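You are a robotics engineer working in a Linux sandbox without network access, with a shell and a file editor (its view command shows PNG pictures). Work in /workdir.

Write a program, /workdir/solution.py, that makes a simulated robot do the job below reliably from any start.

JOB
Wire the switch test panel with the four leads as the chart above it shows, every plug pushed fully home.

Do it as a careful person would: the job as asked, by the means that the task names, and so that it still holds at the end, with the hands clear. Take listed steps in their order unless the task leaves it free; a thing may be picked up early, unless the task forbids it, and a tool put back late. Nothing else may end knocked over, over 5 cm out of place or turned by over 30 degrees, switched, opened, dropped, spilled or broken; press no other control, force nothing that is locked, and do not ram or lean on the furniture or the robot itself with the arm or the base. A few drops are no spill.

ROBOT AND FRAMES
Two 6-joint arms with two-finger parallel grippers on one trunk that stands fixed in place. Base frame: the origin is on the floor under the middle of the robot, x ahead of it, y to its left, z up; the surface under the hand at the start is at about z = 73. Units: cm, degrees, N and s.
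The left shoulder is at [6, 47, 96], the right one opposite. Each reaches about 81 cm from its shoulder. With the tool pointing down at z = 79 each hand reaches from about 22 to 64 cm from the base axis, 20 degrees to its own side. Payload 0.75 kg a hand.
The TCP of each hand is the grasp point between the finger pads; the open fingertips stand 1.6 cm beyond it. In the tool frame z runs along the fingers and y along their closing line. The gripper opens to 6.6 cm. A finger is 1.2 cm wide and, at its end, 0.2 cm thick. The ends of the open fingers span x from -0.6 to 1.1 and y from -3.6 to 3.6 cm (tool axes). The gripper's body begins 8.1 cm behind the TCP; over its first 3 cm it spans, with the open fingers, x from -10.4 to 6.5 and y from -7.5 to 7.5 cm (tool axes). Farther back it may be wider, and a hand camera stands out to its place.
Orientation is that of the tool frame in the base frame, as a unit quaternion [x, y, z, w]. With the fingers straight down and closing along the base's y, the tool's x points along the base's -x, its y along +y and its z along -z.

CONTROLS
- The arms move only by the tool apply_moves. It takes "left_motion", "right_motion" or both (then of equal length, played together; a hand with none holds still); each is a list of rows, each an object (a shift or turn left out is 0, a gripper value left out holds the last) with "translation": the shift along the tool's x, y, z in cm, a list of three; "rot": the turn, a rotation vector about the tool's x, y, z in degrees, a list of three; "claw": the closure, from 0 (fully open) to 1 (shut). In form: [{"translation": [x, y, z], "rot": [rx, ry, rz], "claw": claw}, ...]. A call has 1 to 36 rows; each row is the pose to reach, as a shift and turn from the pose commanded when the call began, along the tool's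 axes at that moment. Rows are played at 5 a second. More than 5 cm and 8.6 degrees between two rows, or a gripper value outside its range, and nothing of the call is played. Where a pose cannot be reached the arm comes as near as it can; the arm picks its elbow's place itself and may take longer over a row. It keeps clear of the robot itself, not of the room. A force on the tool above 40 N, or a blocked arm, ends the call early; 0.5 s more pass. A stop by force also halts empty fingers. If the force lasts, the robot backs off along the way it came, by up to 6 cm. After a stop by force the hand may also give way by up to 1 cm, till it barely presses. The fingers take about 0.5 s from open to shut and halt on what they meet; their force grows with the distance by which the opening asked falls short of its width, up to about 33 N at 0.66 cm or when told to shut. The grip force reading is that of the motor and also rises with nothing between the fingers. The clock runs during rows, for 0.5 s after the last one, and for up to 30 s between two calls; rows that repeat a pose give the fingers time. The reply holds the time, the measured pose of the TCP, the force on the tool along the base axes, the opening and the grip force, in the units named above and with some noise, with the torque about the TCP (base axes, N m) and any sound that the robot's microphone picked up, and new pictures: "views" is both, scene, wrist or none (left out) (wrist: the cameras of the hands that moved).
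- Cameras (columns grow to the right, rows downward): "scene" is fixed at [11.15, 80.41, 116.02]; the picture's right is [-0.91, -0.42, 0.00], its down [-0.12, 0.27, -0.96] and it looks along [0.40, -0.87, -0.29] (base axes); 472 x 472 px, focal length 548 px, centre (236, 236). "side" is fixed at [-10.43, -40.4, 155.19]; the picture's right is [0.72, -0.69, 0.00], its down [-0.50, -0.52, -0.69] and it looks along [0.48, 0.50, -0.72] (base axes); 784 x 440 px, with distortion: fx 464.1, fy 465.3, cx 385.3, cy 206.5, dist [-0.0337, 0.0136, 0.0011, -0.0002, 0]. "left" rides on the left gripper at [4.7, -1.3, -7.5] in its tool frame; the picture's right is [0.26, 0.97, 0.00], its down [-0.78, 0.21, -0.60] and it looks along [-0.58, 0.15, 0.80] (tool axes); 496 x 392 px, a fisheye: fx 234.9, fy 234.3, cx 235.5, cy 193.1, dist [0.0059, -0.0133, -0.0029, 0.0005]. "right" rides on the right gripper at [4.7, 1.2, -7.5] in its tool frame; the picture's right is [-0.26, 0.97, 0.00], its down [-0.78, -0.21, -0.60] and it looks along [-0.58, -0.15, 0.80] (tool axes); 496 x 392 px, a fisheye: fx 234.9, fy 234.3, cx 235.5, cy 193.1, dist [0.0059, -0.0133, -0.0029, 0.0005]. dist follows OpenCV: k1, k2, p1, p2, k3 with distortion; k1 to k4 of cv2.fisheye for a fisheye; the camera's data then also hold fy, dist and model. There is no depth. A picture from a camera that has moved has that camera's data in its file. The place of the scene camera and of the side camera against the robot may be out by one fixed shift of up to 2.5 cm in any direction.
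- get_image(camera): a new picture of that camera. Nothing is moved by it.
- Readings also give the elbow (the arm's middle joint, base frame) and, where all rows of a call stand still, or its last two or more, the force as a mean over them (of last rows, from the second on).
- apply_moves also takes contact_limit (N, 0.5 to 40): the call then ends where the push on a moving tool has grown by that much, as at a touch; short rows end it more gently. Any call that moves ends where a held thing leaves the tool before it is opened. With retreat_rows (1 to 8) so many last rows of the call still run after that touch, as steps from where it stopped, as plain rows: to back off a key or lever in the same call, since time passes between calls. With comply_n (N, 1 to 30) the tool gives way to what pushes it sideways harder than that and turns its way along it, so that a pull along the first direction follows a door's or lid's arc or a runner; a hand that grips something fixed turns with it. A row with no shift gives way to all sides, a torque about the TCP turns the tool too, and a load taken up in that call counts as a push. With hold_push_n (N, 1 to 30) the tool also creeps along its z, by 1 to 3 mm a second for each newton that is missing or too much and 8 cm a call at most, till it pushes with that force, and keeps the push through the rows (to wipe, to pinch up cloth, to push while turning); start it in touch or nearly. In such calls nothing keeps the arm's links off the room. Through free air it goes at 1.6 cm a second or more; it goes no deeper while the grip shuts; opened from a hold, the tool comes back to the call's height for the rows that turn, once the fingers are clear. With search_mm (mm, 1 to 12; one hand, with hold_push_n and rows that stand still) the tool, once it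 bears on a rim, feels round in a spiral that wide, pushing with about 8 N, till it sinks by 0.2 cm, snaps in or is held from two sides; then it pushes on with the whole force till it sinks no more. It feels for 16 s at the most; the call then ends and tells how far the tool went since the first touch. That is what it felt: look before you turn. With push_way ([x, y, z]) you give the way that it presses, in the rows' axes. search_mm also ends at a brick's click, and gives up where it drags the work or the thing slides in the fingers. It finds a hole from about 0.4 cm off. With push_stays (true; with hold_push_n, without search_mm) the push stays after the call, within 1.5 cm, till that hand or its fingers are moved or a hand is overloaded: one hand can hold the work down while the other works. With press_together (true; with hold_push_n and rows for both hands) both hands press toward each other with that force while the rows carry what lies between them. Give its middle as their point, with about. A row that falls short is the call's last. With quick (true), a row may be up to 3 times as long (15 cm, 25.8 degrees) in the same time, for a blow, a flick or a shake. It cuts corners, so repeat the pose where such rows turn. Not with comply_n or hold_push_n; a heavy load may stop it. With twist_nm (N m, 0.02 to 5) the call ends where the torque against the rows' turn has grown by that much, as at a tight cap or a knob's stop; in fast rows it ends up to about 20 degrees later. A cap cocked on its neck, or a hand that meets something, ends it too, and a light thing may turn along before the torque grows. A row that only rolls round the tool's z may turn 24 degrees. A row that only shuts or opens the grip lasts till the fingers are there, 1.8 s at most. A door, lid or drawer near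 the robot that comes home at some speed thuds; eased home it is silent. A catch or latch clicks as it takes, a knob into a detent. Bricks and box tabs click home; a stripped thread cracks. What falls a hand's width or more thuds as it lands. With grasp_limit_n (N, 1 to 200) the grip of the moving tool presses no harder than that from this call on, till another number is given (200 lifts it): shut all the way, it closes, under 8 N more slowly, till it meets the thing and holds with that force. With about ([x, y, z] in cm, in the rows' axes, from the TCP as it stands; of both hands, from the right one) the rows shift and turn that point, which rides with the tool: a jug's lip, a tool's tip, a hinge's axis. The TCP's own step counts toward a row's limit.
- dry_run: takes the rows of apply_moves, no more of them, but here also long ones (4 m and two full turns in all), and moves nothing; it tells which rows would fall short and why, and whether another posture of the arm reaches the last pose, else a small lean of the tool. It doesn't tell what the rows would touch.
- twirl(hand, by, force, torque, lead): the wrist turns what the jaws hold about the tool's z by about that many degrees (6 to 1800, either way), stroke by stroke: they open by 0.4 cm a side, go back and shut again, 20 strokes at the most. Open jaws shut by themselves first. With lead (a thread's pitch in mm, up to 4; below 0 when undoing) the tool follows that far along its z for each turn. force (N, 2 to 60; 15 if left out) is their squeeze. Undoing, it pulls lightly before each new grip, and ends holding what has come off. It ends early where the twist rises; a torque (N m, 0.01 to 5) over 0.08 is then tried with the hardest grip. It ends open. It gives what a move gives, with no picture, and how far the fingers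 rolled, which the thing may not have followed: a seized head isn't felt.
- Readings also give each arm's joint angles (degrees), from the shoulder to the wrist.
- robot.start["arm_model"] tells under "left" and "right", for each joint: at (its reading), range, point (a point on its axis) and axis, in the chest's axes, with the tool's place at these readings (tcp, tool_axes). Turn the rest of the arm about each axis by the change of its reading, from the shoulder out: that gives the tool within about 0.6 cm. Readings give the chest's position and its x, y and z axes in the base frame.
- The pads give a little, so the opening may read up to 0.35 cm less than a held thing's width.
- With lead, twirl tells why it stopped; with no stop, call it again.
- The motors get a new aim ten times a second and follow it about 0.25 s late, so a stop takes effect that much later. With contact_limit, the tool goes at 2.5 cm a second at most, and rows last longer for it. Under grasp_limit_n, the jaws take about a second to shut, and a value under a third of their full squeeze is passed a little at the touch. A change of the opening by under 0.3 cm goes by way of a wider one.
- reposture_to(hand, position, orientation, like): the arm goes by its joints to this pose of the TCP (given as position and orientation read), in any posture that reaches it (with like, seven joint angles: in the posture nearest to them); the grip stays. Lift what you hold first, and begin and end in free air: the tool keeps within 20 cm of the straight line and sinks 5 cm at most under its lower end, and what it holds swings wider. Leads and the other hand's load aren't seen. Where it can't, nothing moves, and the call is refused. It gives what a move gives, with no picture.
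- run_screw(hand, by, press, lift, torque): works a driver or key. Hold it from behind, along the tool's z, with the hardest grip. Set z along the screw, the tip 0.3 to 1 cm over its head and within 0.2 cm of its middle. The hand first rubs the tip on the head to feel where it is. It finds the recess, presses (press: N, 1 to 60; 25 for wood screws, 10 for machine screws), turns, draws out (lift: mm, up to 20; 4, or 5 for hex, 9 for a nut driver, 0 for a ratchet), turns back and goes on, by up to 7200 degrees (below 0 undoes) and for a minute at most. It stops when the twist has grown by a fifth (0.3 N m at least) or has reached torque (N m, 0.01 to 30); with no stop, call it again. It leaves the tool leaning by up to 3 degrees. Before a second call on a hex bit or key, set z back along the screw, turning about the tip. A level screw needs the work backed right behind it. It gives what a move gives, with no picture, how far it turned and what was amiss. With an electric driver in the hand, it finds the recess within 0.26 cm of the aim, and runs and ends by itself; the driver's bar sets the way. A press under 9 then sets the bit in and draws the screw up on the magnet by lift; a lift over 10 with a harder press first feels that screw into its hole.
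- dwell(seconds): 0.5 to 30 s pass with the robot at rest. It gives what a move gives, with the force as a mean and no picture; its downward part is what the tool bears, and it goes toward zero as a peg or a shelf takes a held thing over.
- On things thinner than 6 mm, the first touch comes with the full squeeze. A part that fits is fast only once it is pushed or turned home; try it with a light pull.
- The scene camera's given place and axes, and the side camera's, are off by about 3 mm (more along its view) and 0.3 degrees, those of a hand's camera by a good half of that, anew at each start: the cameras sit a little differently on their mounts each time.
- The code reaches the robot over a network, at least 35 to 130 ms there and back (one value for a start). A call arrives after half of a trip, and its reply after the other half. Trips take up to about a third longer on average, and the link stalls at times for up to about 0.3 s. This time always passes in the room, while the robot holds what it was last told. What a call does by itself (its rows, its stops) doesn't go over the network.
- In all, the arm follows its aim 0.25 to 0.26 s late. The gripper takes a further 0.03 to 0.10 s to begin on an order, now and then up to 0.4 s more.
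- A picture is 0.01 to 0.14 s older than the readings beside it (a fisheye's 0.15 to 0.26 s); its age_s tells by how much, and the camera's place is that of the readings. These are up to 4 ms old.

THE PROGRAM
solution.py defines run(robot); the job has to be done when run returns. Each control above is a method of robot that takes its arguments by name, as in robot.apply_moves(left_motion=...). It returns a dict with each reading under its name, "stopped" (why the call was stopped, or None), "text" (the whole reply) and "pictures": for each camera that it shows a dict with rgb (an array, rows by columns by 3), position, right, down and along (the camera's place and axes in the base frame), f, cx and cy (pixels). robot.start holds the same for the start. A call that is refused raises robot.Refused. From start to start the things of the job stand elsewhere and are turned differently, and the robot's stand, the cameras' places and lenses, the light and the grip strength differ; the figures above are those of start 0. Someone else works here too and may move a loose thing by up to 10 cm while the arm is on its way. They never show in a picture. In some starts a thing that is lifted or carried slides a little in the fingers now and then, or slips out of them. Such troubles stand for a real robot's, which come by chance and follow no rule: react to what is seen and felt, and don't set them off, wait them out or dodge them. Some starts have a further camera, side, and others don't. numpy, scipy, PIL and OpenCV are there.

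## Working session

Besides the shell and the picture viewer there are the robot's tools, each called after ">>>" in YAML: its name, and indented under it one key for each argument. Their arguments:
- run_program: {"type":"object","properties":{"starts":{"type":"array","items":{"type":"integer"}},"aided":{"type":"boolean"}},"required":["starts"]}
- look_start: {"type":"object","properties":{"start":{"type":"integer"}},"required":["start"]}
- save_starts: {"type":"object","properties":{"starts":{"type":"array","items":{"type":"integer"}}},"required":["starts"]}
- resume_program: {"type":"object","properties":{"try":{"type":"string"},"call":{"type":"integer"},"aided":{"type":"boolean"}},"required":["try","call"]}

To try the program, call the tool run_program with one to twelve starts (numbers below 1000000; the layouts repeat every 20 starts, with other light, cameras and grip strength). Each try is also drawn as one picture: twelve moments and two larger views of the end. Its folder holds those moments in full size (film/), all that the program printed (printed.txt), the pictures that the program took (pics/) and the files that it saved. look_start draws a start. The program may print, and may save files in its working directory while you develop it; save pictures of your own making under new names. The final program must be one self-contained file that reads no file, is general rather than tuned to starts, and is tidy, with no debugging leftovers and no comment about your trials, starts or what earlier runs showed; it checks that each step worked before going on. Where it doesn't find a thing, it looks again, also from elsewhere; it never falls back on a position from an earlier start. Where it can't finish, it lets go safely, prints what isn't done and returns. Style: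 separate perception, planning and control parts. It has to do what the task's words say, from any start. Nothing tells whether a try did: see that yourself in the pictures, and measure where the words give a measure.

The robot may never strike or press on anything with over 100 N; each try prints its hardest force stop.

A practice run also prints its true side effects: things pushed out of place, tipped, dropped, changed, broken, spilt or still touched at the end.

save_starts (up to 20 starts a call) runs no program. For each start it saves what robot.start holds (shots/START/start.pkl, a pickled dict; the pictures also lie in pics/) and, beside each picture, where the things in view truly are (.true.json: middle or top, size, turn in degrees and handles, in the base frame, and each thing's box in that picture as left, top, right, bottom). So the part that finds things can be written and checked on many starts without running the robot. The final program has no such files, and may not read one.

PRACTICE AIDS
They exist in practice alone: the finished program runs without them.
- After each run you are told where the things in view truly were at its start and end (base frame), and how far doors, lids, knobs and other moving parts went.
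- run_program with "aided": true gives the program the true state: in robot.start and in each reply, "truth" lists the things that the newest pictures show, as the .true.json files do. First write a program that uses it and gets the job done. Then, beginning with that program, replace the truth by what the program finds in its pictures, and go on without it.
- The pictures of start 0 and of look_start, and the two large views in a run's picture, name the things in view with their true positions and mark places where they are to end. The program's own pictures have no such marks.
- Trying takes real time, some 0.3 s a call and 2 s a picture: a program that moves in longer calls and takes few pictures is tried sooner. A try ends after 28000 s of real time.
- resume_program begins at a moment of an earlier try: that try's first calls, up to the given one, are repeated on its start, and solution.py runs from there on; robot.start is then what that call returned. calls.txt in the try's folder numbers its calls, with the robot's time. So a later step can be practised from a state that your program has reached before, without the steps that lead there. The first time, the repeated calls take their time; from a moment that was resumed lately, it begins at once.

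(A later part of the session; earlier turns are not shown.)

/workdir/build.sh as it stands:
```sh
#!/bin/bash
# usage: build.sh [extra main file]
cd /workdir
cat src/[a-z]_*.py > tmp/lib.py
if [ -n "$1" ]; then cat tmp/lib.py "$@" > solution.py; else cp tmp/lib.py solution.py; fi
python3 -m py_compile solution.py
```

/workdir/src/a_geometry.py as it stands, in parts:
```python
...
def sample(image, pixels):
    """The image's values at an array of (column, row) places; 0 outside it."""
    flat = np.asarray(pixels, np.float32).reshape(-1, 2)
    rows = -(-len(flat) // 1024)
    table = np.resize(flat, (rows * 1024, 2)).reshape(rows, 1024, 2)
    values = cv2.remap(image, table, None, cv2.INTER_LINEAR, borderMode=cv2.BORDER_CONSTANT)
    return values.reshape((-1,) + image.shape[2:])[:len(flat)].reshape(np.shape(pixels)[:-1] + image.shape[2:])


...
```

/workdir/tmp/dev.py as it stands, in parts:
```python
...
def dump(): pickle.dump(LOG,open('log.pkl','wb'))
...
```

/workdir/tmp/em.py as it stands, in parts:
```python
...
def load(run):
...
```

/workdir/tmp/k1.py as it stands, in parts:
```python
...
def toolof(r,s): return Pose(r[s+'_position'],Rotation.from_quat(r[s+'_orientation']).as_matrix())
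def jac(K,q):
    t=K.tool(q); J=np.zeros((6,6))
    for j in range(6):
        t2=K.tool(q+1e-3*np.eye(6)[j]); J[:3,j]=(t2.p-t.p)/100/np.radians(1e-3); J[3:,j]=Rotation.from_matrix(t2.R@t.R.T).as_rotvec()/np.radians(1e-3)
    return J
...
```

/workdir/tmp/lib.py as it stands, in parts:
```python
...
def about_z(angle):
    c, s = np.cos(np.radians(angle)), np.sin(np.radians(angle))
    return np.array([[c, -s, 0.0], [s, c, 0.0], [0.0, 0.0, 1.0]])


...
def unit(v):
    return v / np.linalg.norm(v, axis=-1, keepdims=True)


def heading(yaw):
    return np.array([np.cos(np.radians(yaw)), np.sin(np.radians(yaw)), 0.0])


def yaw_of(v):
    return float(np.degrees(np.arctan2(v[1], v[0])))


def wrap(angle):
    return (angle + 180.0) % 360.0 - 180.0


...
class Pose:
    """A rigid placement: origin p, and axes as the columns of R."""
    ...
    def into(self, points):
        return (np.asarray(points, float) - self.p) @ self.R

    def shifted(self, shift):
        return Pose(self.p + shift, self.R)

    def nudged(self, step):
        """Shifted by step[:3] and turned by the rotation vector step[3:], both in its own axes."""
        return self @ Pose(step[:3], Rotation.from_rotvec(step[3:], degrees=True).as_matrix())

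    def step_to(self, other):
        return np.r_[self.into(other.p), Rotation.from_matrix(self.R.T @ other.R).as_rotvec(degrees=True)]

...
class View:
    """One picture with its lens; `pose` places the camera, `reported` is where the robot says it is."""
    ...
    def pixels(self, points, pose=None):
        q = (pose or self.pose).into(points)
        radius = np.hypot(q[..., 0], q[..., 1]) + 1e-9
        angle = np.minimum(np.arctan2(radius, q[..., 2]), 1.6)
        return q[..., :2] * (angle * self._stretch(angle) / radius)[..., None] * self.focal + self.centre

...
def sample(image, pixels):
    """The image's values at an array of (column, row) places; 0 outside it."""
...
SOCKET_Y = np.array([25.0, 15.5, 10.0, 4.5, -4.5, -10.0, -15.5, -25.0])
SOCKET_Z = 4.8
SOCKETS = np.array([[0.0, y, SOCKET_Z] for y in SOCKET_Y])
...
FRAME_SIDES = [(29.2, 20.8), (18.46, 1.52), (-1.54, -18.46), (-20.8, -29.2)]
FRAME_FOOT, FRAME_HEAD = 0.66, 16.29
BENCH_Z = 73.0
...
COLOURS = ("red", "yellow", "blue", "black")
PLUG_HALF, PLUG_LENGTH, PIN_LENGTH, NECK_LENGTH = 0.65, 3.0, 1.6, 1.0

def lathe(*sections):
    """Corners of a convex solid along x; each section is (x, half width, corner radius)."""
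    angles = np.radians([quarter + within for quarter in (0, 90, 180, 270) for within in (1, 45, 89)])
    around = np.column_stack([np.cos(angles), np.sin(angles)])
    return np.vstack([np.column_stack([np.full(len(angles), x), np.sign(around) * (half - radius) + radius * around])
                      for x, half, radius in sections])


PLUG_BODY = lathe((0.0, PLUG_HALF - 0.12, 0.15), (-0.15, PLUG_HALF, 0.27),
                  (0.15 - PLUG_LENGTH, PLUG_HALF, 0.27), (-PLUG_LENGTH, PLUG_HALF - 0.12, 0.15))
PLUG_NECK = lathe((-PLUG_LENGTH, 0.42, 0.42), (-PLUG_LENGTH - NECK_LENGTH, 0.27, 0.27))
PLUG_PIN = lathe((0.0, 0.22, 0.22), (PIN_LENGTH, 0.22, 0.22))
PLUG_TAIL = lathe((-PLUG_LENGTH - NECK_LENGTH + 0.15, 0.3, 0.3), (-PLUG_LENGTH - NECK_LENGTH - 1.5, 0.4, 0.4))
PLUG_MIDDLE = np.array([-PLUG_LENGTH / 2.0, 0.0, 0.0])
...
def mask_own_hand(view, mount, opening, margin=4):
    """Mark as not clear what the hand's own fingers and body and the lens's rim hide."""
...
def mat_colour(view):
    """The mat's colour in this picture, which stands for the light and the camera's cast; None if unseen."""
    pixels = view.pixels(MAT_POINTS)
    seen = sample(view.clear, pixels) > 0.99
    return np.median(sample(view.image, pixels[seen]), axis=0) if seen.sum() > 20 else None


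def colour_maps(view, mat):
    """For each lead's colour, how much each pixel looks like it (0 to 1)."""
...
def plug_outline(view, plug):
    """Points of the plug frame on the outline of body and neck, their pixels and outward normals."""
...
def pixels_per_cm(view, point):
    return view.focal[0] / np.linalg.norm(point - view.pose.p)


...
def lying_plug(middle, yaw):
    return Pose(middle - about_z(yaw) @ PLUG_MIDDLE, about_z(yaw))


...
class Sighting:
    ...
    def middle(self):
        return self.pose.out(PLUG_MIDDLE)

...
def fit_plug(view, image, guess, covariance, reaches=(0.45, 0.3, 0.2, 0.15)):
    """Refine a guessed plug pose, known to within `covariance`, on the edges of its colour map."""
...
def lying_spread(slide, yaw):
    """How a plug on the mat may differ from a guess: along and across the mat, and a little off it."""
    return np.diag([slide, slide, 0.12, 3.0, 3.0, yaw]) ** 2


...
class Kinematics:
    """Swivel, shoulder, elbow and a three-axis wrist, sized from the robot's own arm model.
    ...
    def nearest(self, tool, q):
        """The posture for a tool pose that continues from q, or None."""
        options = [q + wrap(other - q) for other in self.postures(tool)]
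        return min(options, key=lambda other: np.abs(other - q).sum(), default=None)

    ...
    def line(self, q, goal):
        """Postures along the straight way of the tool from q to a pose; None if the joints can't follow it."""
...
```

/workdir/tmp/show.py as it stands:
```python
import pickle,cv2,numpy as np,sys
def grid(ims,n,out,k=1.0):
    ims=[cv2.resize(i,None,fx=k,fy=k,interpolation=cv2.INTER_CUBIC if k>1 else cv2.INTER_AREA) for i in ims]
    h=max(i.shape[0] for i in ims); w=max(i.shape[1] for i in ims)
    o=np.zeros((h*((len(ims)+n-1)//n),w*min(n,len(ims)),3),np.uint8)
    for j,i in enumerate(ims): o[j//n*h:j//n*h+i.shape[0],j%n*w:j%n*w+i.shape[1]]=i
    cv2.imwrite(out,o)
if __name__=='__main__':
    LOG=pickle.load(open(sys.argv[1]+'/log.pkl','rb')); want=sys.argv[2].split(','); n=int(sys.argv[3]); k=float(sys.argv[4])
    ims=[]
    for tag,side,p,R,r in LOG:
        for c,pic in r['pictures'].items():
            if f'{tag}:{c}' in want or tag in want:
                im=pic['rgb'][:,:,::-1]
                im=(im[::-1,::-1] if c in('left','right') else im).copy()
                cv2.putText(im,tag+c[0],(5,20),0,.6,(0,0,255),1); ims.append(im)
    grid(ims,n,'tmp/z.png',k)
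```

View /workdir/tmp/z.png

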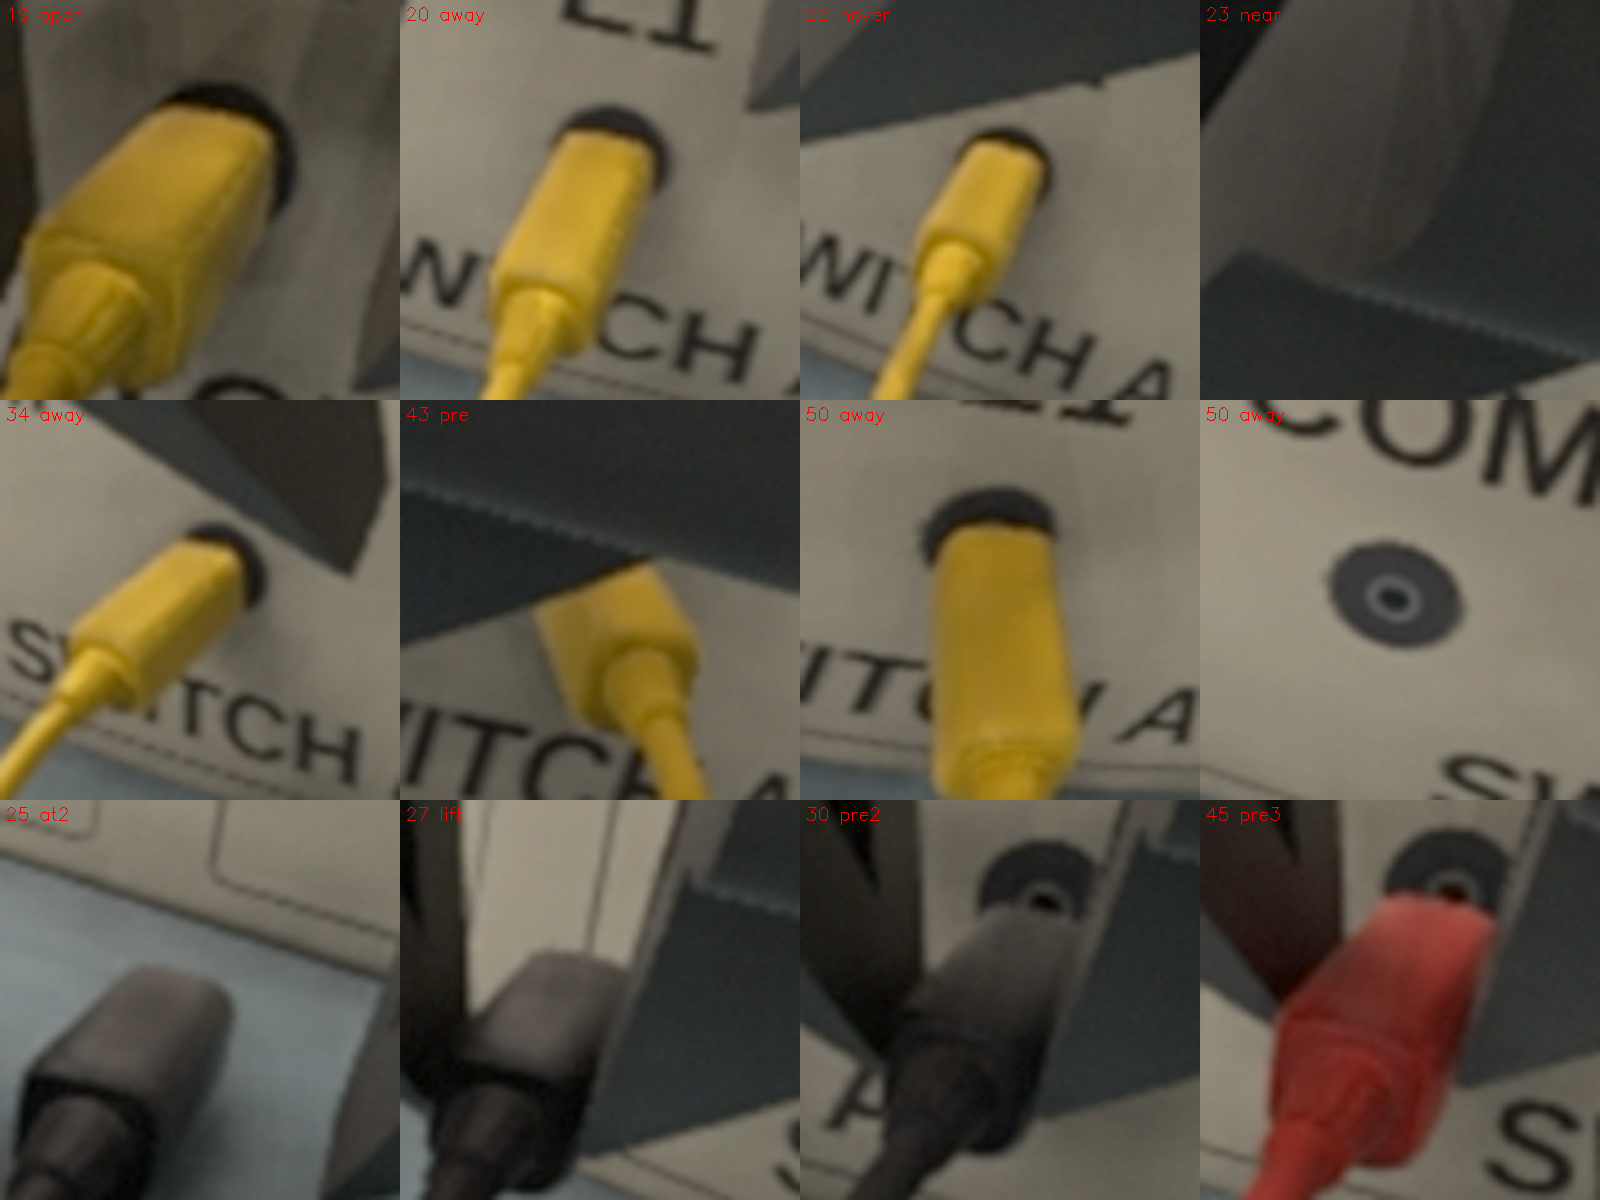

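```bash
cd /workdir && sed -i 's/^SOCKET_Z = 4.8/SOCKET_Z = 5.0/; s/^FRAME_FOOT, FRAME_HEAD = 0.66, 16.29/FRAME_FOOT, FRAME_HEAD = 0.86, 16.49/' src/b_model.py && ./build.sh && cd tmp && cat > p2.py <<'E'
import pickle,sys,time
import lib
from lib import *
np.set_printoptions(precision=3,suppress=True,linewidth=200)
obs=[]  # plug id, view, colour
plugs=[]
for run in ('004_start1','004_start13','004_start15'):
    out,state=pickle.load(open(f'views_{run}.pkl','rb')); T=Pose(state[:3],about_z(state[3]))
    truth=[t for t in pickle.load(open(f'/workdir/runs/{run}/log.pkl','rb'))[0][4]['truth'] if 'plug' in t['name']]
    for tag,side,v,r in out:
        if tag[0] not in 'hp' and tag!='s1': continue
        v.pose=v.pose.shifted([0,0,0.2]); maps=colour_maps(v,mat_colour(v)); v.image=v.tone=None
        for i,t in enumerate(truth):
            c=t['name'].split()[0]; P=T.into(t['centre']); P[2]=.65; yaw=wrap(t['yaw']+90-state[3])
            if np.linalg.norm(P-v.pose.p)>22 or t['centre'][2]>73.65: continue
            s=fit_plug(v,maps[c],lying_plug(P-0.3*heading(yaw),yaw),lying_spread(.5,4))
            if s.share>0.95 and s.score>0.4: obs.append(((run,i),v,c,maps[c].astype(np.float16),s.pose))
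    del out
pickle.dump(obs,open('obs.pkl','wb')); print(len(obs))
E
python3 p2.py; cat > p3.py <<'E'
import pickle,sys,time
import lib
from lib import *
np.set_printoptions(precision=3,suppress=True,linewidth=200)
obs=pickle.load(open('obs.pkl','rb'))
def setd(d):
    half,rad,L,ch,n0,n1,NL=d
    lib.PLUG_BODY=lathe((0,half-ch,max(rad-ch,.02)),(-ch*1.2,half,rad),(ch*1.2-L,half,rad),(-L,half-ch,max(rad-ch,.02)))
    lib.PLUG_NECK=lathe((-L,n0,n0),(-L-NL,n1,n1)); lib.PLUG_TAIL=lathe((-L-NL+.15,.3,.3),(-L-NL-1.5,.4,.4))
def edges(v,im,pose):
    pts,px,n=plug_outline(v,pose); off=np.arange(-8,9)/2
    pr=sample(im,px[:,None]+off[:,None]*n[:,None]); drop=np.maximum(-np.diff(pr,axis=1),0)**2+1e-9
    e=(drop*(off[:-1]+.25)).sum(1)/drop.sum(1); ok=(pr[:,0]-pr[:,-1])>.5
    return pts[ok],e[ok],n[ok],px[ok]
setd([.65,.27,3.0,.12,.42,.27,1.0])
for col in COLOURS:
    R=[];Z=[]
    for key,v,c,im,pose in obs:
        if c!=col: continue
        im=im.astype(np.float32); s=fit_plug(v,im,pose,np.diag([.5,.5,.5,3,3,4])**2); Z.append(np.r_[s.middle[2],np.linalg.norm(s.middle-v.pose.p),rv] if False else np.r_[s.middle[2],np.linalg.norm(s.middle-v.pose.p),Rotation.from_matrix(about_z(-s.yaw)@s.pose.R).as_rotvec(degrees=True)[:2]])
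        s=fit_plug(v,im,lying_plug(np.r_[s.middle[:2],.65],s.yaw),np.diag([.5,.5,.01,.1,.1,4])**2)
        pts,e,n,px=edges(v,im,s.pose); sc=pixels_per_cm(v,s.middle)
        R+= [(p[0],ee,ee/sc) for p,ee in zip(pts,e)]
    R=np.array(R); Z=np.array(Z); print(col,len(Z),'z,d,roll,pitch',Z.mean(0),Z.std(0))
    for lo,hi in ((-.01,.1),(-.2,-.01),(-1,-.2),(-2,-1),(-2.8,-2),(-2.99,-2.8),(-3.01,-2.99),(-3.5,-3.01),(-4,-3.5)):
        k=(R[:,0]>lo)&(R[:,0]<=hi); print('   ',lo,hi,k.sum(),R[k,1:].mean(0),R[k,1].std().round(2))
E
python3 p3.py 2>/dev/null
```

```text
Traceback (most recent call last):
  File "/workdir/tmp/p2.py", line 16, in <module>
    s=fit_plug(v,maps[c],lying_plug(P-0.3*heading(yaw),yaw),lying_spread(.5,4))
  File "/workdir/tmp/lib.py", line 553, in fit_plug
    profile, clear = sample(image, strip), sample(view.clear, strip) > 0.99
                     ~~~~~~^^^^^^^^^^^^^^
  File "/workdir/tmp/lib.py", line 135, in sample
    values = cv2.remap(image, table, None, cv2.INTER_LINEAR, borderMode=cv2.BORDER_CONSTANT)
cv2.error: OpenCV(4.12.0) /io/opencv/modules/imgproc/src/imgwarp.cpp:1703: error: (-215:Assertion failed) !_map1.empty() in function 'remap'
```

```bash
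cd /workdir && python3 - <<'E'
s=open('src/a_geometry.py').read()
s=s.replace("rows = -(-len(flat) // 1024)","rows = len(flat) // 1024 + 1")
open('src/a_geometry.py','w').write(s)
E
./build.sh; cd tmp; python3 p2.py && python3 p3.py 2>/dev/null
```

```text
94
red 24 z,d,roll,pitch [ 0.479 18.164  1.031 -1.781] [0.138 2.708 3.283 0.879]
    -0.01 0.1 39 [0.319 0.028] 0.29
    -0.2 -0.01 177 [-0.227 -0.018] 0.54
    -1 -0.2 164 [-0.627 -0.047] 0.36
    -2 -1 205 [-0.451 -0.034] 0.4
    -2.8 -2 172 [-0.384 -0.029] 0.38
    -2.99 -2.8 161 [-0.183 -0.013] 0.45
    -3.01 -2.99 27 [0.969 0.074] 0.57
    -3.5 -3.01 21 [0.861 0.073] 0.57
    -4 -3.5 32 [0.476 0.036] 0.43
yellow 22 z,d,roll,pitch [ 0.58  18.346 -0.655 -0.97 ] [0.167 2.741 3.044 1.559]
    -0.01 0.1 63 [0.698 0.056] 0.64
    -0.2 -0.01 131 [0.021 0.001] 0.64
    -1 -0.2 160 [-0.431 -0.033] 0.38
    -2 -1 202 [-0.367 -0.028] 0.44
    -2.8 -2 162 [-0.331 -0.025] 0.43
    -2.99 -2.8 113 [0.066 0.004] 0.54
    -3.01 -2.99 40 [1.198 0.091] 0.79
    -3.5 -3.01 28 [1.041 0.084] 0.73
    -4 -3.5 32 [0.375 0.03 ] 1.05
blue 21 z,d,roll,pitch [ 0.597 18.299 -0.16  -2.373] [0.159 2.385 2.446 1.055]
    -0.01 0.1 25 [0.548 0.048] 0.22
    -0.2 -0.01 179 [0.005 0.   ] 0.53
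    -1 -0.2 140 [-0.427 -0.032] 0.35
    -2 -1 175 [-0.282 -0.021] 0.34
    -2.8 -2 143 [-0.244 -0.018] 0.36
    -2.99 -2.8 142 [0.075 0.006] 0.46
    -3.01 -2.99 17 [1.159 0.086] 0.58
    -3.5 -3.01 14 [1.147 0.094] 0.56
    -4 -3.5 24 [0.644 0.048] 0.49
black 27 z,d,roll,pitch [ 0.813 18.171 -1.044 -1.273] [0.26  2.554 2.166 1.188]
    -0.01 0.1 43 [1.091 0.093] 0.86
    -0.2 -0.01 198 [0.248 0.019] 0.88
    -1 -0.2 179 [0.422 0.034] 1.26
    -2 -1 184 [0.427 0.035] 1.14
    -2.8 -2 147 [0.418 0.034] 1.06
    -2.99 -2.8 142 [0.226 0.017] 0.67
    -3.01 -2.99 30 [0.786 0.063] 0.81
    -3.5 -3.01 20 [0.888 0.074] 0.63
    -4 -3.5 30 [0.816 0.068] 0.83/workdir/tmp/lib.py:571: RuntimeWarning: Mean of empty slice.
  return Sighting(guess.nudged(step), np.linalg.inv(information), agreement[seen].sum() / max(seen.sum(), 8), seen.mean())
numpy/_core/_methods.py:144: RuntimeWarning: invalid value encountered in scalar divide
  ret = ret.dtype.type(ret / rcount)
```

```bash
cd /workdir/tmp && cat > p4.py <<'E'
exec(open('p3.py').read().split("setd([.65")[0])
obs=[(k,v,c,im.astype(np.float32),p) for k,v,c,im,p in obs if c!='black']
def solids(d):
    half,rad,L,ch,n0,n1,NL=d
    return np.vstack([lathe((0,half-ch,rad-ch),(-ch,half,rad),(ch-L,half,rad),(-L,half-ch,rad-ch)),lathe((-L,n0,n0),(-L-NL,n1,n1))])
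d=np.array([.65,.27,3.0,.12,.42,.27,1.0]); poses=[o[4] for o in obs]
for it in range(5):
    V=solids(d); lib.PLUG_BODY,lib.PLUG_NECK=V[:48],V[48:]; lib.PLUG_TAIL=lathe((-d[2]-d[6]+.15,.3,.3),(-d[2]-d[6]-1.5,.4,.4))
    dV=np.array([(solids(d+1e-3*e)-V)/1e-3 for e in np.eye(7)])
    A=[];b=[];zs=[]
    for i,(k,v,c,im,_) in enumerate(obs):
        s=fit_plug(v,im,lying_plug(np.r_[poses[i].out(PLUG_MIDDLE)[:2],.65],yaw_of(poses[i].R[:,0])),np.diag([.5,.5,.05,.5,.5,4])**2); poses[i]=s.pose
        pts,e,n,px=edges(v,im,s.pose)
        # each outline point lies between two vertices: find them
        D=[]
        for p in pts:
            u=V-p; nn=np.linalg.norm(u,axis=1)+1e-9; cs=(u/nn[:,None])@(u/nn[:,None]).T+1e-4*(nn[:,None]+nn); a,bb=np.unravel_index(np.argmin(cs),cs.shape); w=nn[bb]/(nn[a]+nn[bb]); D.append(w*dV[:,a]+(1-w)*dV[:,bb])
        D=np.array(D)
        Jd=np.array([((v.pixels(s.pose.out(pts+1e-3*D[:,j]))-px)*n).sum(1)/1e-3 for j in range(7)]).T
        Jp=np.array([((v.pixels(s.pose.nudged(1e-3*np.eye(6)[j]).out(pts))-px)*n).sum(1)/1e-3 for j in (0,1,5)]).T
        P=np.eye(len(pts))-Jp@np.linalg.pinv(Jp); A.append(P@Jd); b.append(P@e)
        zs.append(fit_plug(v,im,s.pose,np.diag([.5,.5,.5,3,3,4])**2).pose.step_to(s.pose))
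    A=np.vstack(A);b=np.concatenate(b); w=1/(1+(b/.7)**2)
    st=np.linalg.solve(A.T@(w[:,None]*A)+np.eye(7)*200,A.T@(w*b)); d=d+st; print(d,b.std(),np.mean(zs,0),np.std(zs,0))
E
python3 p4.py
```

```text
[0.645 0.349 3.099 0.118 0.487 0.273 1.   ] 0.5951542258662832 [-0.082 -0.015  0.088 -0.04   0.825 -0.036] [0.153 0.114 0.159 1.558 0.799 0.771]
[0.644 0.363 3.152 0.128 0.49  0.271 0.999] 0.3519537880699607 [ 0.004 -0.018 -0.017 -0.032  0.195  0.015] [0.129 0.063 0.143 0.618 0.386 0.294]
[0.645 0.368 3.187 0.139 0.483 0.271 0.999] 0.3308733025514271 [ 0.013 -0.019 -0.021 -0.02  -0.003  0.03 ] [0.129 0.064 0.139 0.539 0.343 0.219]
[0.645 0.37  3.208 0.147 0.474 0.275 0.999] 0.33062816300125336 [ 0.013 -0.019 -0.019 -0.01  -0.052  0.044] [0.129 0.064 0.139 0.538 0.346 0.217]
[0.645 0.37  3.224 0.154 0.47  0.277 0.999] 0.3323005106402679 [ 0.013 -0.02  -0.017 -0.009 -0.071  0.044] [0.127 0.063 0.137 0.537 0.352 0.217]
```

```bash
cd /workdir && python3 - <<'E'
s=open('src/b_model.py').read()
i=s.index('PLUG_BODY = '); j=s.index('PLUG_PIN')
s=s[:i]+'''PLUG_BODY = lathe((0.0, PLUG_HALF - 0.145, 0.225), (-0.145, PLUG_HALF, 0.37),
                  (0.145 - PLUG_LENGTH, PLUG_HALF, 0.37), (-PLUG_LENGTH, PLUG_HALF - 0.145, 0.225))
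PLUG_NECK = lathe((-PLUG_LENGTH, 0.475, 0.475), (-PLUG_LENGTH - NECK_LENGTH, 0.275, 0.275))
'''+s[j:]
s=s.replace("= 0.65, 3.0, 1.6, 1.0","= 0.645, 3.2, 1.4, 1.0")
open('src/b_model.py','w').write(s)
E
./build.sh; cd tmp; cat > p5.py <<'E'
import pickle,sys,time
from lib import *
from show import grid
np.set_printoptions(precision=2,suppress=True,linewidth=200)
obs=pickle.load(open('obs.pkl','rb')); ims=[]
def strip(v,pose):
    s=unit(np.cross(pose.R[:,0],pose.p-v.pose.p)); X,Y=np.meshgrid(np.arange(-5,3,.02),np.arange(-1.2,1.2,.02))
    im=sample(v.rgb,v.pixels(pose.p+X[...,None]*pose.R[:,0]+Y[...,None]*s))[:,:,::-1].copy()
    for x in (-4.2,-3.2,0,1.0,1.4,1.8): cv2.line(im,(int((x+5)/.02),0),(int((x+5)/.02),35),(0,255,0),1)
    return im
c=[]
for key,v,col,im,pose in obs:
    if col=='black': continue
    s=fit_plug(v,im.astype(np.float32),pose,lying_spread(.5,4)); c.append((abs(unit(s.middle-v.pose.p)@s.pose.R[:,0]),v,s))
for a,v,s in sorted(c,key=lambda x:x[0])[:12]: ims.append(strip(v,s.pose)); print(round(a,2),end=' ')
L=pickle.load(open(f'/workdir/runs/006_start13/log.pkl','rb'))
for k in (19,20,22,34,35,36,50):
    tag,side,kw,loc,r=L[k]; v=View(r['pictures'][side]); v.pose=Pose(loc[0]+[0,0,.2],loc[1]); mask_own_hand(v,Pose(loc[2],loc[3]),r[side+'_width']); m=colour_maps(v,loc[4])['yellow']
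    s=fit_plug(v,m,Pose([-.2,10,5]),np.diag([.4,.03,.03,3,2,2])**2); s=fit_plug(v,m,s.pose,np.diag([.4,.03,.03,3,2,2])**2); print(k,s.pose.p,Rotation.from_matrix(s.pose.R).as_rotvec(degrees=True),s.score,s.share,np.sqrt(np.diag(s.covariance))); ims.append(strip(v,s.pose))
grid(ims,4,'z.png')
E
python3 p5.py
```

```text
0.08 0.12 0.14 0.17 0.33 0.36 0.38 0.38 0.42 0.45 0.52 0.53 19 [-0.31 10.02  5.04] [-0.38 -1.42 -0.1 ] 0.6325847832997573 0.7804878048780488 [0.13 0.02 0.03 2.77 1.43 0.86]
20 [-0.27 10.01  5.02] [-1.99 -1.   -0.94] 0.7026164602924577 1.0 [0.1  0.02 0.03 2.73 1.78 0.78]
22 [-0.43  9.99  5.01] [-2.95 -0.53 -0.75] 0.6118215727935997 0.9743589743589743 [0.16 0.02 0.03 2.7  1.79 0.74]
34 [-0.29 10.    5.02] [-0.52 -1.25 -1.31] 0.7407417005442193 1.0 [0.09 0.03 0.03 2.87 1.42 1.27]
35 [-0.01 10.01  5.01] [-1.95 -0.14 -2.38] 0.46974004307246975 1.0 [0.13 0.03 0.03 2.94 1.92 1.17]
36 [-0.2 10.   5. ] [0. 0. 0.] 0.0 0.0 [0.4  0.03 0.03 3.   2.   2.  ]
50 [-0.27 10.01  5.01] [ 1.11 -0.94  0.03] 0.7164094103865107 1.0 [0.07 0.02 0.03 2.61 1.7  0.93]
```

View /workdir/tmp/z.png

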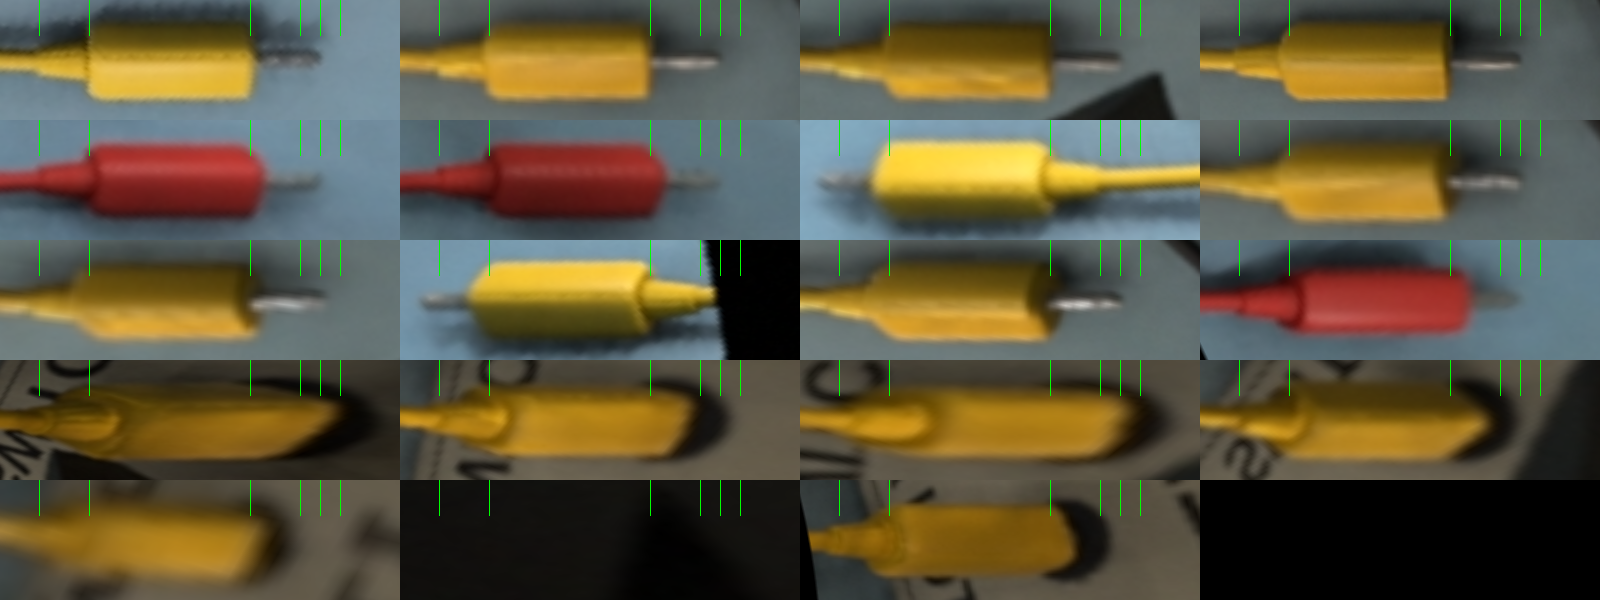

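```bash
cd /workdir/tmp && cat > k2.py <<'E'
from k1 import *
def load(run,side):
    L=pickle.load(open(f'/workdir/runs/{run}/log.pkl','rb')); st=L[0][4]
    K=Kinematics(st['arm_model'][side],np.array(st['chest position'])); rel=Pose(); D=[]
    for tag,s,kw,_,r in L[1:]:
        if s!=side: continue
        if r['stopped'] or 'out of reach' in r['text'] or 'hold_push_n' in kw: break
        row=kw[side+'_motion'][-1]; rel=rel.nudged(np.r_[row['translation'],row['rot']])
        q=K.nearest(toolof(r,side),np.delete(r[side+'_joint angles'],2))
        D.append((rel,q,-jac(K,q).T@np.r_[r[side+'_wrist_force'],r[side+'_torque']],tag))
    return K,toolof(st,side),D,st
for run,side in (('004_start13','left'),('004_start13','right'),('004_start1','right'),('004_start15','left'),('005_start13','left')):
    K,t0,D,st=load(run,side); tau=np.array([d[2] for d in D]); ok=np.array([abs(d[1][4])>20 for d in D])
    def lags(x): return np.array([K.nearest(t0.nudged(x)@d[0],d[1])-d[1] for d in D])
    def fit(x):
        lag=lags(x)[ok]; res=[];ks=[]
        for j in range(6):
            A=np.c_[np.radians(lag[:,j]),np.ones(len(lag))]; c=np.linalg.lstsq(A,tau[ok,j],rcond=None)[0]; res.append((A@c-tau[ok,j])/[.3,.3,.3,.1,.1,.03][j]); ks.append(np.r_[c,np.std(A@c-tau[ok,j]),tau[ok,j].std(),lag[:,j].std()])
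        return np.concatenate(res),np.array(ks).T
    x=least_squares(lambda x:np.r_[fit(x)[0],x*.5],np.zeros(6),diff_step=None,x_scale=1).x; c=t0.nudged(x)
    print(run,side,len(D),t0.p,Rotation.from_matrix(t0.R).as_quat(),'->',c.p,Rotation.from_matrix(c.R).as_quat()); print(fit(x)[1])
    if run=='005_start13':
        for d,l in zip(D,lags(x)): print(d[3].ljust(6),l,d[2])
E
python3 k2.py; python3 - <<'E'
import pickle
for s in range(0,20,3):
    st=pickle.load(open(f'/workdir/shots/{s}/start.pkl','rb')); print([st[k] for k in ('left_position','left_orientation','right_position','right_orientation')])
E
```

```text
004_start13 left 27 [ 26.65  11.44 110.32] [ 0.001  1.     0.004 -0.003] -> [ 28.057  10.128 109.661] [ 0.004  1.     0.005 -0.001]
[[-17.177  36.078  81.923  -7.056 -84.641  -0.014]
 [  0.156  -2.322   7.08    0.077  -0.426   0.004]
 [  1.087   1.276   2.412   0.49    1.457   0.059]
 [  1.097   1.452   3.192   0.51    1.89    0.059]
 [  0.511   1.099   1.462   1.139   0.816   1.39 ]]
004_start13 right 24 [ 28.03  -7.44 109.09] [-0.001  1.    -0.004 -0.003] -> [ 27.74   -7.769 109.307] [-0.001  1.     0.006 -0.007]
[[ -4.542  50.159 262.054  -1.757 178.735  -0.237]
 [  0.27    0.675  -5.351   0.003   1.994  -0.006]
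 [  1.129   1.018   2.528   0.435   1.871   0.058]
 [  1.13    1.282   3.114   0.436   2.091   0.058]
 [  0.333   0.89    0.398   0.734   0.3     0.867]]
004_start1 right 28 [ 33.47 -25.13 110.05] [-0.001  1.    -0.004 -0.004] -> [ 31.334 -26.527 110.285] [ 0.     0.999 -0.038 -0.006]
[[  8.898  45.748 -17.783   5.3    41.106  -0.119]
 [  0.11    3.049   2.015   0.242  -1.476  -0.005]
 [  0.753   1.116   2.607   0.311   1.143   0.051]
 [  0.773   1.503   2.67    0.352   1.481   0.051]
 [  1.137   1.261   1.852   1.794   1.313   2.129]]
004_start15 left 25 [ 30.58  17.88 107.61] [ 0.001  1.     0.004 -0.004] -> [ 30.364  17.959 107.64 ] [0.    1.    0.009 0.005]
[[-26.55   45.267 325.121   2.318  74.855  -0.552]
 [  0.271   0.292  -2.93    0.054   1.002   0.015]
 [  1.099   1.215   1.69    0.43    1.827   0.045]
 [  1.111   1.444   3.376   0.433   1.932   0.047]
 [  0.353   0.987   0.515   1.177   0.481   1.272]]
005_start13 left 16 [ 26.65  11.44 110.32] [ 0.001  1.     0.004 -0.003] -> [ 26.264  11.763 110.924] [ 0.     1.    -0.01  -0.001]
[[ 40.881 100.583 308.56   50.965  75.351  -1.277]
 [  0.059   0.642  -2.975  -0.266   1.118  -0.014]
 [  0.882   1.108   2.289   0.388   0.982   0.079]
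 [  0.936   1.907   3.099   0.862   1.731   0.08 ]
 [  0.44    0.884   0.388   0.865   1.084   0.492]]
start  [ 0.425 -2.047  0.803  0.061 -0.763  0.908] [-0.382 -0.329  3.228  0.491  1.904 -0.059]
survey [-0.054 -0.238  0.253  0.738 -0.604 -0.247] [-0.205 -1.252 -4.667 -0.118 -2.354  0.02 ]
hover  [ 0.73   0.32   1.001  1.856 -1.767 -0.71 ] [-0.795  2.029  2.111 -0.038  0.781 -0.068]
near   [ 0.714  0.532  0.133 -0.205 -2.158  1.024] [ 0.495  1.246 -2.026 -0.01  -0.624  0.04 ]
at     [ 0.685  0.312 -0.118  0.592 -1.555  0.443] [-0.263  0.833 -2.338  0.135 -0.673  0.067]
at2    [ 0.66   0.27  -0.126  0.436 -1.359  0.851] [-0.414  0.842 -2.118  0.026 -0.482 -0.065]
shut   [ 0.629  0.122 -0.064  0.402 -1.152  1.016] [-0.469  0.774 -2.491  0.041 -0.717 -0.072]
lift   [ 0.624 -1.992  0.867  1.349 -1.025 -0.429] [-0.264 -3.248  0.412 -0.034  0.004 -0.062]
front  [ 0.602 -0.379  0.069 -0.733  0.166  1.724] [ 1.906 -0.263 -3.926 -0.663  1.944  0.026]
pre    [ 0.007 -0.195 -0.117 -0.96   1.26   1.451] [ 0.572  1.239 -2.552 -0.556  1.838 -0.062]
pre2   [ 0.124 -0.082 -0.483 -0.199  0.65   1.113] [ 1.118  1.28  -1.981 -0.303  1.799 -0.009]
pre3   [ 0.122  0.068 -0.702  0.117  0.109  0.428] [ 1.6    0.059 -3.588 -0.551  1.883  0.043]
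in     [ 0.071 -0.359  0.117 -0.775  0.591  1.404] [ 0.93   0.695 -2.992 -0.45   1.68   0.066]
in     [-0.34  -0.406 -0.218 -1.103  1.507  0.997] [-0.404  0.196 -6.55  -1.439  3.36  -0.079]
in     [-0.505 -0.925 -0.407 -1.165  1.549  0.609] [-0.625 -1.127 -7.4   -1.697  3.475 -0.08 ]
in     [-0.702 -2.789 -0.674 -2.386  1.387  1.004] [ -1.363  -6.277 -10.29   -2.804   3.225  -0.239]
[[32.54, 14.07, 105.44], [0.001, 1.0, 0.005, -0.004], [32.53, -14.06, 105.49], [-0.001, 1.0, -0.004, -0.004]]
[[28.67, 20.8, 113.87], [0.001, 1.0, 0.004, -0.003], [28.33, -6.23, 107.81], [0.0, 1.0, -0.005, -0.003]]
[[35.66, 21.86, 105.54], [0.0, 1.0, 0.003, -0.004], [27.71, -8.64, 105.49], [0.0, 1.0, -0.004, -0.003]]
[[26.47, 11.95, 108.72], [0.001, 1.0, 0.005, -0.003], [26.15, -12.49, 107.98], [-0.001, 1.0, -0.004, -0.002]]
[[31.13, 17.03, 111.11], [0.001, 1.0, 0.004, -0.003], [27.4, -9.43, 105.5], [-0.002, 1.0, -0.004, -0.003]]
[[30.58, 17.88, 107.61], [0.001, 1.0, 0.004, -0.004], [27.62, -8.79, 105.51], [-0.001, 1.0, -0.004, -0.003]]
[[30.69, 28.43, 113.36], [0.001, 1.0, 0.003, -0.005], [28.96, -1.52, 105.28], [0.0, 1.0, -0.007, -0.003]]
```

```bash
cd /workdir/tmp && cat > k3.py <<'E'
from k1 import *
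def load(run,side):
    L=pickle.load(open(f'/workdir/runs/{run}/log.pkl','rb')); st=L[0][4]
    K=Kinematics(st['arm_model'][side],np.array(st['chest position'])); rel=Pose(); D=[]
    for tag,s,kw,_,r in L[1:]:
        if s!=side: continue
        if r['stopped'] or 'out of reach' in r['text'] or 'hold_push_n' in kw: break
        row=kw[side+'_motion'][-1]; rel=rel.nudged(np.r_[row['translation'],row['rot']])
        q=K.nearest(toolof(r,side),np.delete(r[side+'_joint angles'],2))
        D.append((rel,q,np.r_[r[side+'_wrist_force'],r[side+'_torque']],tag,jac(K,q),toolof(r,side)))
    return K,toolof(st,side),D,st
if __name__=='__main__':
  for run,side in (('004_start13','left'),('005_start13','left')):
    K,t0,D,st=load(run,side); t0=Pose(t0.p,np.diag([-1,1,-1.])); pq=None
    for rel,q,w,tag,J,t in D:
        c=t0@rel; print(tag[:8].ljust(8),(np.sign(q-pq) if pq is not None else q*0).astype(int),(K.nearest(c,q)-q).round(2),(c.p-t.p).round(2),Rotation.from_matrix(c.R@t.R.T).as_rotvec(degrees=True).round(2),w,(-J[:3].T@w[:3]).round(1)[:3]); pq=q
E
python3 k3.py
```

```text
s0       [0 0 0 0 0 0] [ 0.24 -1.01  0.58 -0.7  -0.93  1.01] [-0.03 -0.09  0.46] [-1.38 -0.95 -0.04] [  6.3  -11.9    0.9    0.24   0.15   0.13] [-1.   0.2  4.2]
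s1       [-1  1  1 -1 -1  1] [-0.31  1.02  0.3  -0.88 -0.77  0.99] [ 0.18  0.12 -0.74] [0.29 0.07 0.14] [-0.3  -2.2   5.1   0.24  0.03  0.24] [-0.7  2.1  2.1]
s2       [-1  1 -1  1  1 -1] [-0.12  0.86 -0.99  0.09  0.07  0.02] [ 0.31 -0.29 -0.17] [-0.1   0.04  0.15] [-10.    12.3   -5.5   -0.18  -0.25  -0.01] [-0.1 -2.2 -5.5]
s3       [-1 -1  1  1 -1 -1] [ 0.17 -1.35  0.64 -0.27 -0.8   0.07] [-0.08  0.04  0.49] [-0.66 -1.37 -0.17] [10.9  -8.2   2.7   0.13  0.28  0.08] [-0.1  0.7  4.6]
h red pl [ 1  1 -1 -1 -1  1] [ 0.03  0.48 -0.85 -0.43 -0.03  0.34] [ 0.23 -0.37  0.07] [-0.39 -0.48  0.04] [-5.1  15.3   1.   -0.29  0.05 -0.16] [ 2.1 -1.2 -4.8]
p red pl [ 1  1  1 -1 -1  1] [-0.03  0.75 -0.24 -0.27 -0.34  0.14] [ 0.02 -0.06 -0.54] [ 0.21  0.1  -0.26] [ 2.3  -2.3   4.4   0.19  0.01  0.26] [0.3 2.8 2.3]
h yellow [-1 -1  1  1 -1 -1] [ 0.02 -1.17 -0.24 -0.81 -0.53  0.72] [ 0.49 -0.07  1.01] [-0.38 -1.77  0.2 ] [ 2.7  -4.7  -6.9   0.02 -0.29  0.06] [-1.1 -2.3 -0.4]
p yellow [-1  1  1  1  1 -1] [-0.01  1.08  0.19  3.14  0.55 -3.33] [-0.09  0.19 -0.66] [0.43 0.03 0.14] [ 2.8  -2.    5.2   0.29  0.14  0.04] [-0.1  2.7  2.7]
h yellow [ 1 -1 -1 -1 -1  1] [ 0.47 -0.86 -0.66 -2.82 -0.91  3.17] [ 0.6  -0.6   1.12] [-1.18 -2.08  0.24] [ 0.5   0.5  -7.9   0.17  0.3   0.04] [ 0.3 -3.1 -2.4]
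p yellow [ 1  1  1 -1 -1  1] [ 0.06  1.3   0.22  2.45 -1.24 -2.35] [-0.06  0.22 -0.73] [ 0.39 -0.06  0.3 ] [ 1.1  -3.6   5.    0.21  0.22  0.08] [-0.8  2.5  2.6]
h black  [ 1  1 -1  1 -1 -1] [ 0.18  0.83 -0.65 -0.86  0.28  0.76] [ 0.27 -0.33 -0.27] [ 0.01 -0.66 -0.12] [-7.7  12.    1.2  -0.21 -0.13 -0.21] [ 2.  -0.9 -4.5]
p black  [ 1  1  1 -1  1  1] [ 0.09  1.26 -0.51 -0.61 -0.05  0.44] [ 0.05 -0.03 -0.74] [ 0.63 -0.01 -0.16] [ 2.8  -1.8   4.6   0.21 -0.02  0.22] [0.2 2.7 2.3]
h black  [-1  1 -1  1 -1 -1] [-0.28  0.86 -0.98 -0.34  0.17 -0.02] [ 0.49 -0.1  -0.25] [-0.03 -0.37  0.04] [-11.    14.     1.4   -0.2   -0.17  -0.13] [ 1.4 -1.1 -4.8]
p black  [ 1  1  1 -1  1  1] [ 0.22  1.14 -0.54 -0.69 -0.08  0.69] [-0.01 -0.11 -0.69] [ 0.46 -0.28 -0.04] [ 2.8  -3.1   4.1   0.23  0.1   0.25] [-0.2  2.9  2.5]
m        [-1 -1  1 -1  1  1] [-0.36 -0.98  0.09 -1.86  0.17  1.42] [ 0.4  -0.04  0.83] [-0.8  -1.31 -0.19] [ 7.8  -9.   -5.9   0.17 -0.12  0.25] [-1.8 -1.1  2.9]
k        [-1  1 -1 -1  1  1] [-0.04  0.85 -0.76 -1.14 -0.21  1.15] [ 0.37 -0.16 -0.23] [-0.07 -0.4   0.07] [-9.    4.4   5.9   0.15 -0.18  0.23] [ 0.   1.2 -2.3]
b        [ 1 -1  1  1 -1 -1] [ 0.29 -0.81  0.38 -2.08 -0.53  2.2 ] [ 0.09 -0.13  0.64] [-0.53 -1.36 -0.05] [ 8.9  -5.2  -7.6  -0.19  0.14 -0.27] [-0.  -1.9  1.9]
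m        [ 1  1 -1  1 -1 -1] [ 0.11  0.97 -0.73 -0.69 -0.28  0.74] [ 0.21 -0.24 -0.32] [ 0.13 -0.33  0.07] [-6.4  10.    4.9  -0.18  0.08 -0.26] [ 1.6  0.6 -3.2]
k        [-1  1 -1  1  1 -1] [-0.44  0.69 -0.84 -0.72  0.11  0.48] [ 0.56 -0.   -0.12] [-0.18 -0.42  0.19] [-9.1   7.2   5.    0.27 -0.11  0.18] [ 0.2  0.7 -2.8]
b        [ 1 -1  1  1 -1  1] [ 0.12 -1.25 -0.06 -0.26 -0.21  0.27] [ 0.17 -0.26  1.08] [-0.98 -1.    0.02] [ 8.9  -8.5  -7.   -0.16  0.07 -0.28] [-0.4 -1.7  2.6]
m        [ 1  1 -1  1 -1 -1] [ 0.09  0.77 -0.74 -0.54 -0.13  0.34] [ 0.19 -0.28 -0.21] [ 0.1  -0.34 -0.14] [-5.3  10.9   3.7  -0.21  0.02 -0.26] [ 2.   0.2 -3.3]
k        [-1  1 -1  1  1 -1] [-0.12  1.06 -1.38 -0.79  0.13  0.87] [ 0.53 -0.4  -0.18] [-0.56 -0.63  0.15] [-9.2   8.9   5.    0.25 -0.14  0.15] [ 0.5  0.7 -2.9]
b        [ 1 -1  1  1 -1  1] [ 0.35 -1.31 -0.22 -0.55 -0.38  0.76] [ 0.11 -0.47  1.35] [-1.32 -1.25  0.09] [  8.6  -11.8   -7.8   -0.18   0.04  -0.23] [-1.2 -2.1  2.9]
m        [ 1  1 -1  1 -1 -1] [ 0.11  0.74 -0.58 -0.68  0.02  0.49] [ 0.12 -0.25 -0.28] [ 0.06 -0.39 -0.18] [-5.6  13.3   4.1  -0.22  0.   -0.23] [ 2.4  0.3 -3.6]
k        [-1  1 -1  1  1 -1] [-0.34  0.82 -1.35 -0.15  0.43 -0.28] [ 0.56 -0.32 -0.06] [-0.49 -0.38 -0.25] [-9.2  11.4   5.2   0.22  0.04  0.3 ] [ 1.   0.7 -3. ]
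b        [ 1 -1  1  1 -1  1] [ 0.06 -2.02  0.71 -0.64  0.43  1.06] [ 0.06 -0.22  1.6 ] [-1.94 -1.01  0.06] [  7.4  -12.1   -5.9   -0.18  -0.03  -0.29] [-1.3 -1.4  2.8]
park     [-1 -1  1 -1  1  1] [ 0.33 -0.87 -0.14 -0.64 -0.53  0.69] [ 0.16 -0.02  0.48] [-0.34 -1.63  0.28] [ 1.3  -2.8  -7.1  -0.29 -0.21  0.01] [-0.4 -2.  -1.5]
start    [0 0 0 0 0 0] [ 0.14 -0.74  0.28 -0.5  -0.58  0.72] [ 0.02 -0.09  0.42] [-1.06 -0.72  0.04] [  6.1  -10.3    0.1    0.25   0.11   0.2 ] [-0.6 -0.1  3.5]
survey   [-1  1 -1  1  1 -1] [ 0.09  1.02 -0.63 -0.25 -0.24  0.13] [ 0.33 -0.27 -0.36] [ 0.27 -0.06 -0.03] [-10.2    8.3   -4.6   -0.14  -0.28  -0.03] [-0.2 -1.6 -5. ]
hover    [-1  1  1 -1 -1 -1] [ 0.28  1.2   0.29  3.37 -1.12 -3.15] [-0.18  0.03 -0.72] [0.23 0.15 0.09] [ 0.5  -3.3   5.    0.23  0.24  0.09] [-0.9  2.4  2.4]
near     [ 1  1 -1  1 -1 -1] [ 0.11  1.32 -0.55  0.51 -1.51 -0.73] [ 0.25 -0.29 -0.4 ] [-0.36 -0.69 -0.22] [-5.2   6.3   7.1   0.23  0.24 -0.05] [ 0.5  1.6 -1.7]
at       [ 1  1 -1  1 -1  1] [ 0.03  1.07 -0.79  1.21 -0.9  -1.24] [ 0.42 -0.21 -0.28] [-0.15 -0.73  0.16] [-6.4   5.1   6.4   0.21  0.21 -0.08] [-0.2  1.1 -2. ]
at2      [-1  1 -1 -1 -1 -1] [ 0.    1.02 -0.8   1.03 -0.7  -0.81] [ 0.4  -0.19 -0.3 ] [-0.21 -0.48  0.34] [-6.6   4.3   5.8   0.07  0.07  0.09] [-0.5  0.9 -2. ]
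shut     [ 1  1 -1  1 -1 -1] [-0.03  0.87 -0.74  0.99 -0.5  -0.65] [ 0.38 -0.14 -0.26] [-0.19 -0.33  0.47] [-7.2   4.7   6.5   0.21  0.25  0.08] [-0.5  1.1 -2.2]
lift     [-1 -1  1 -1  1  1] [ 0.14 -1.13  0.15  2.68 -0.45 -2.73] [ 0.32 -0.13  0.9 ] [-0.56 -1.46  0.19] [  5.    -5.3  -10.8   -0.26  -0.21   0.04] [-0.3 -3.6  0.1]
front    [ 1  1 -1  1 -1 -1] [ 0.19  0.76 -0.65 -1.17 -0.25  1.2 ] [ 0.2  -0.27 -0.18] [-0.03 -0.69  0.07] [-7.4  12.2   3.1  -0.22 -0.02 -0.23] [ 2.1 -0.5 -4.1]
pre      [-1  1 -1 -1  1 -1] [-0.4   0.94 -0.91 -1.33  0.81  0.83] [ 0.59 -0.26 -0.27] [-0.52 -0.59 -0.42] [-8.9   8.6   6.1   0.14 -0.03  0.21] [ 0.4  1.3 -2.5]
pre2     [-1  1 -1  1  1 -1] [-0.27  1.05 -1.33 -0.57  0.17  0.48] [ 0.57 -0.25 -0.23] [-0.38 -0.48  0.13] [-6.8   7.7   5.6   0.23 -0.02  0.22] [ 0.9  1.4 -1.8]
pre3     [-1  1 -1  1 -1 -1] [-0.27  1.21 -1.56 -0.27 -0.37 -0.2 ] [ 0.6  -0.12 -0.28] [ 0.27 -0.43  0.2 ] [-8.9  11.5   4.   -0.19 -0.04 -0.23] [ 1.8 -0.1 -3.8]
in       [-1  1 -1  1 -1 -1] [-0.31  0.78 -0.76 -1.17  0.1   0.78] [ 0.52  0.01 -0.19] [ 0.01 -0.66  0.07] [-9.3  10.2   4.9  -0.18 -0.04 -0.25] [ 1.2  0.5 -3.2]
in       [-1  1 -1  1  1 -1] [-0.72  0.74 -1.12 -1.48  1.    0.36] [ 0.95 -0.15  0.07] [-0.52 -1.03 -0.63] [-21.9   16.4    8.1    0.11  -0.15   0.2 ] [-0.6  0.2 -6.6]
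in       [-1  1 -1  1 -1 -1] [-0.87  0.22 -1.33 -1.55  1.03 -0.04] [ 1.26 -0.22  0.72] [-0.78 -1.58 -0.81] [-22.7   16.2    6.4    0.19  -0.03   0.27] [-0.9 -1.  -7.3]
in       [-1 -1 -1  1  1 -1] [-1.03 -1.62 -1.63 -2.76  0.88  0.35] [ 1.99 -0.51  2.95] [-1.82 -3.78 -0.98] [-23.7   15.    -2.4    0.08   0.41   0.39] [ -1.8  -5.9 -10. ]
```

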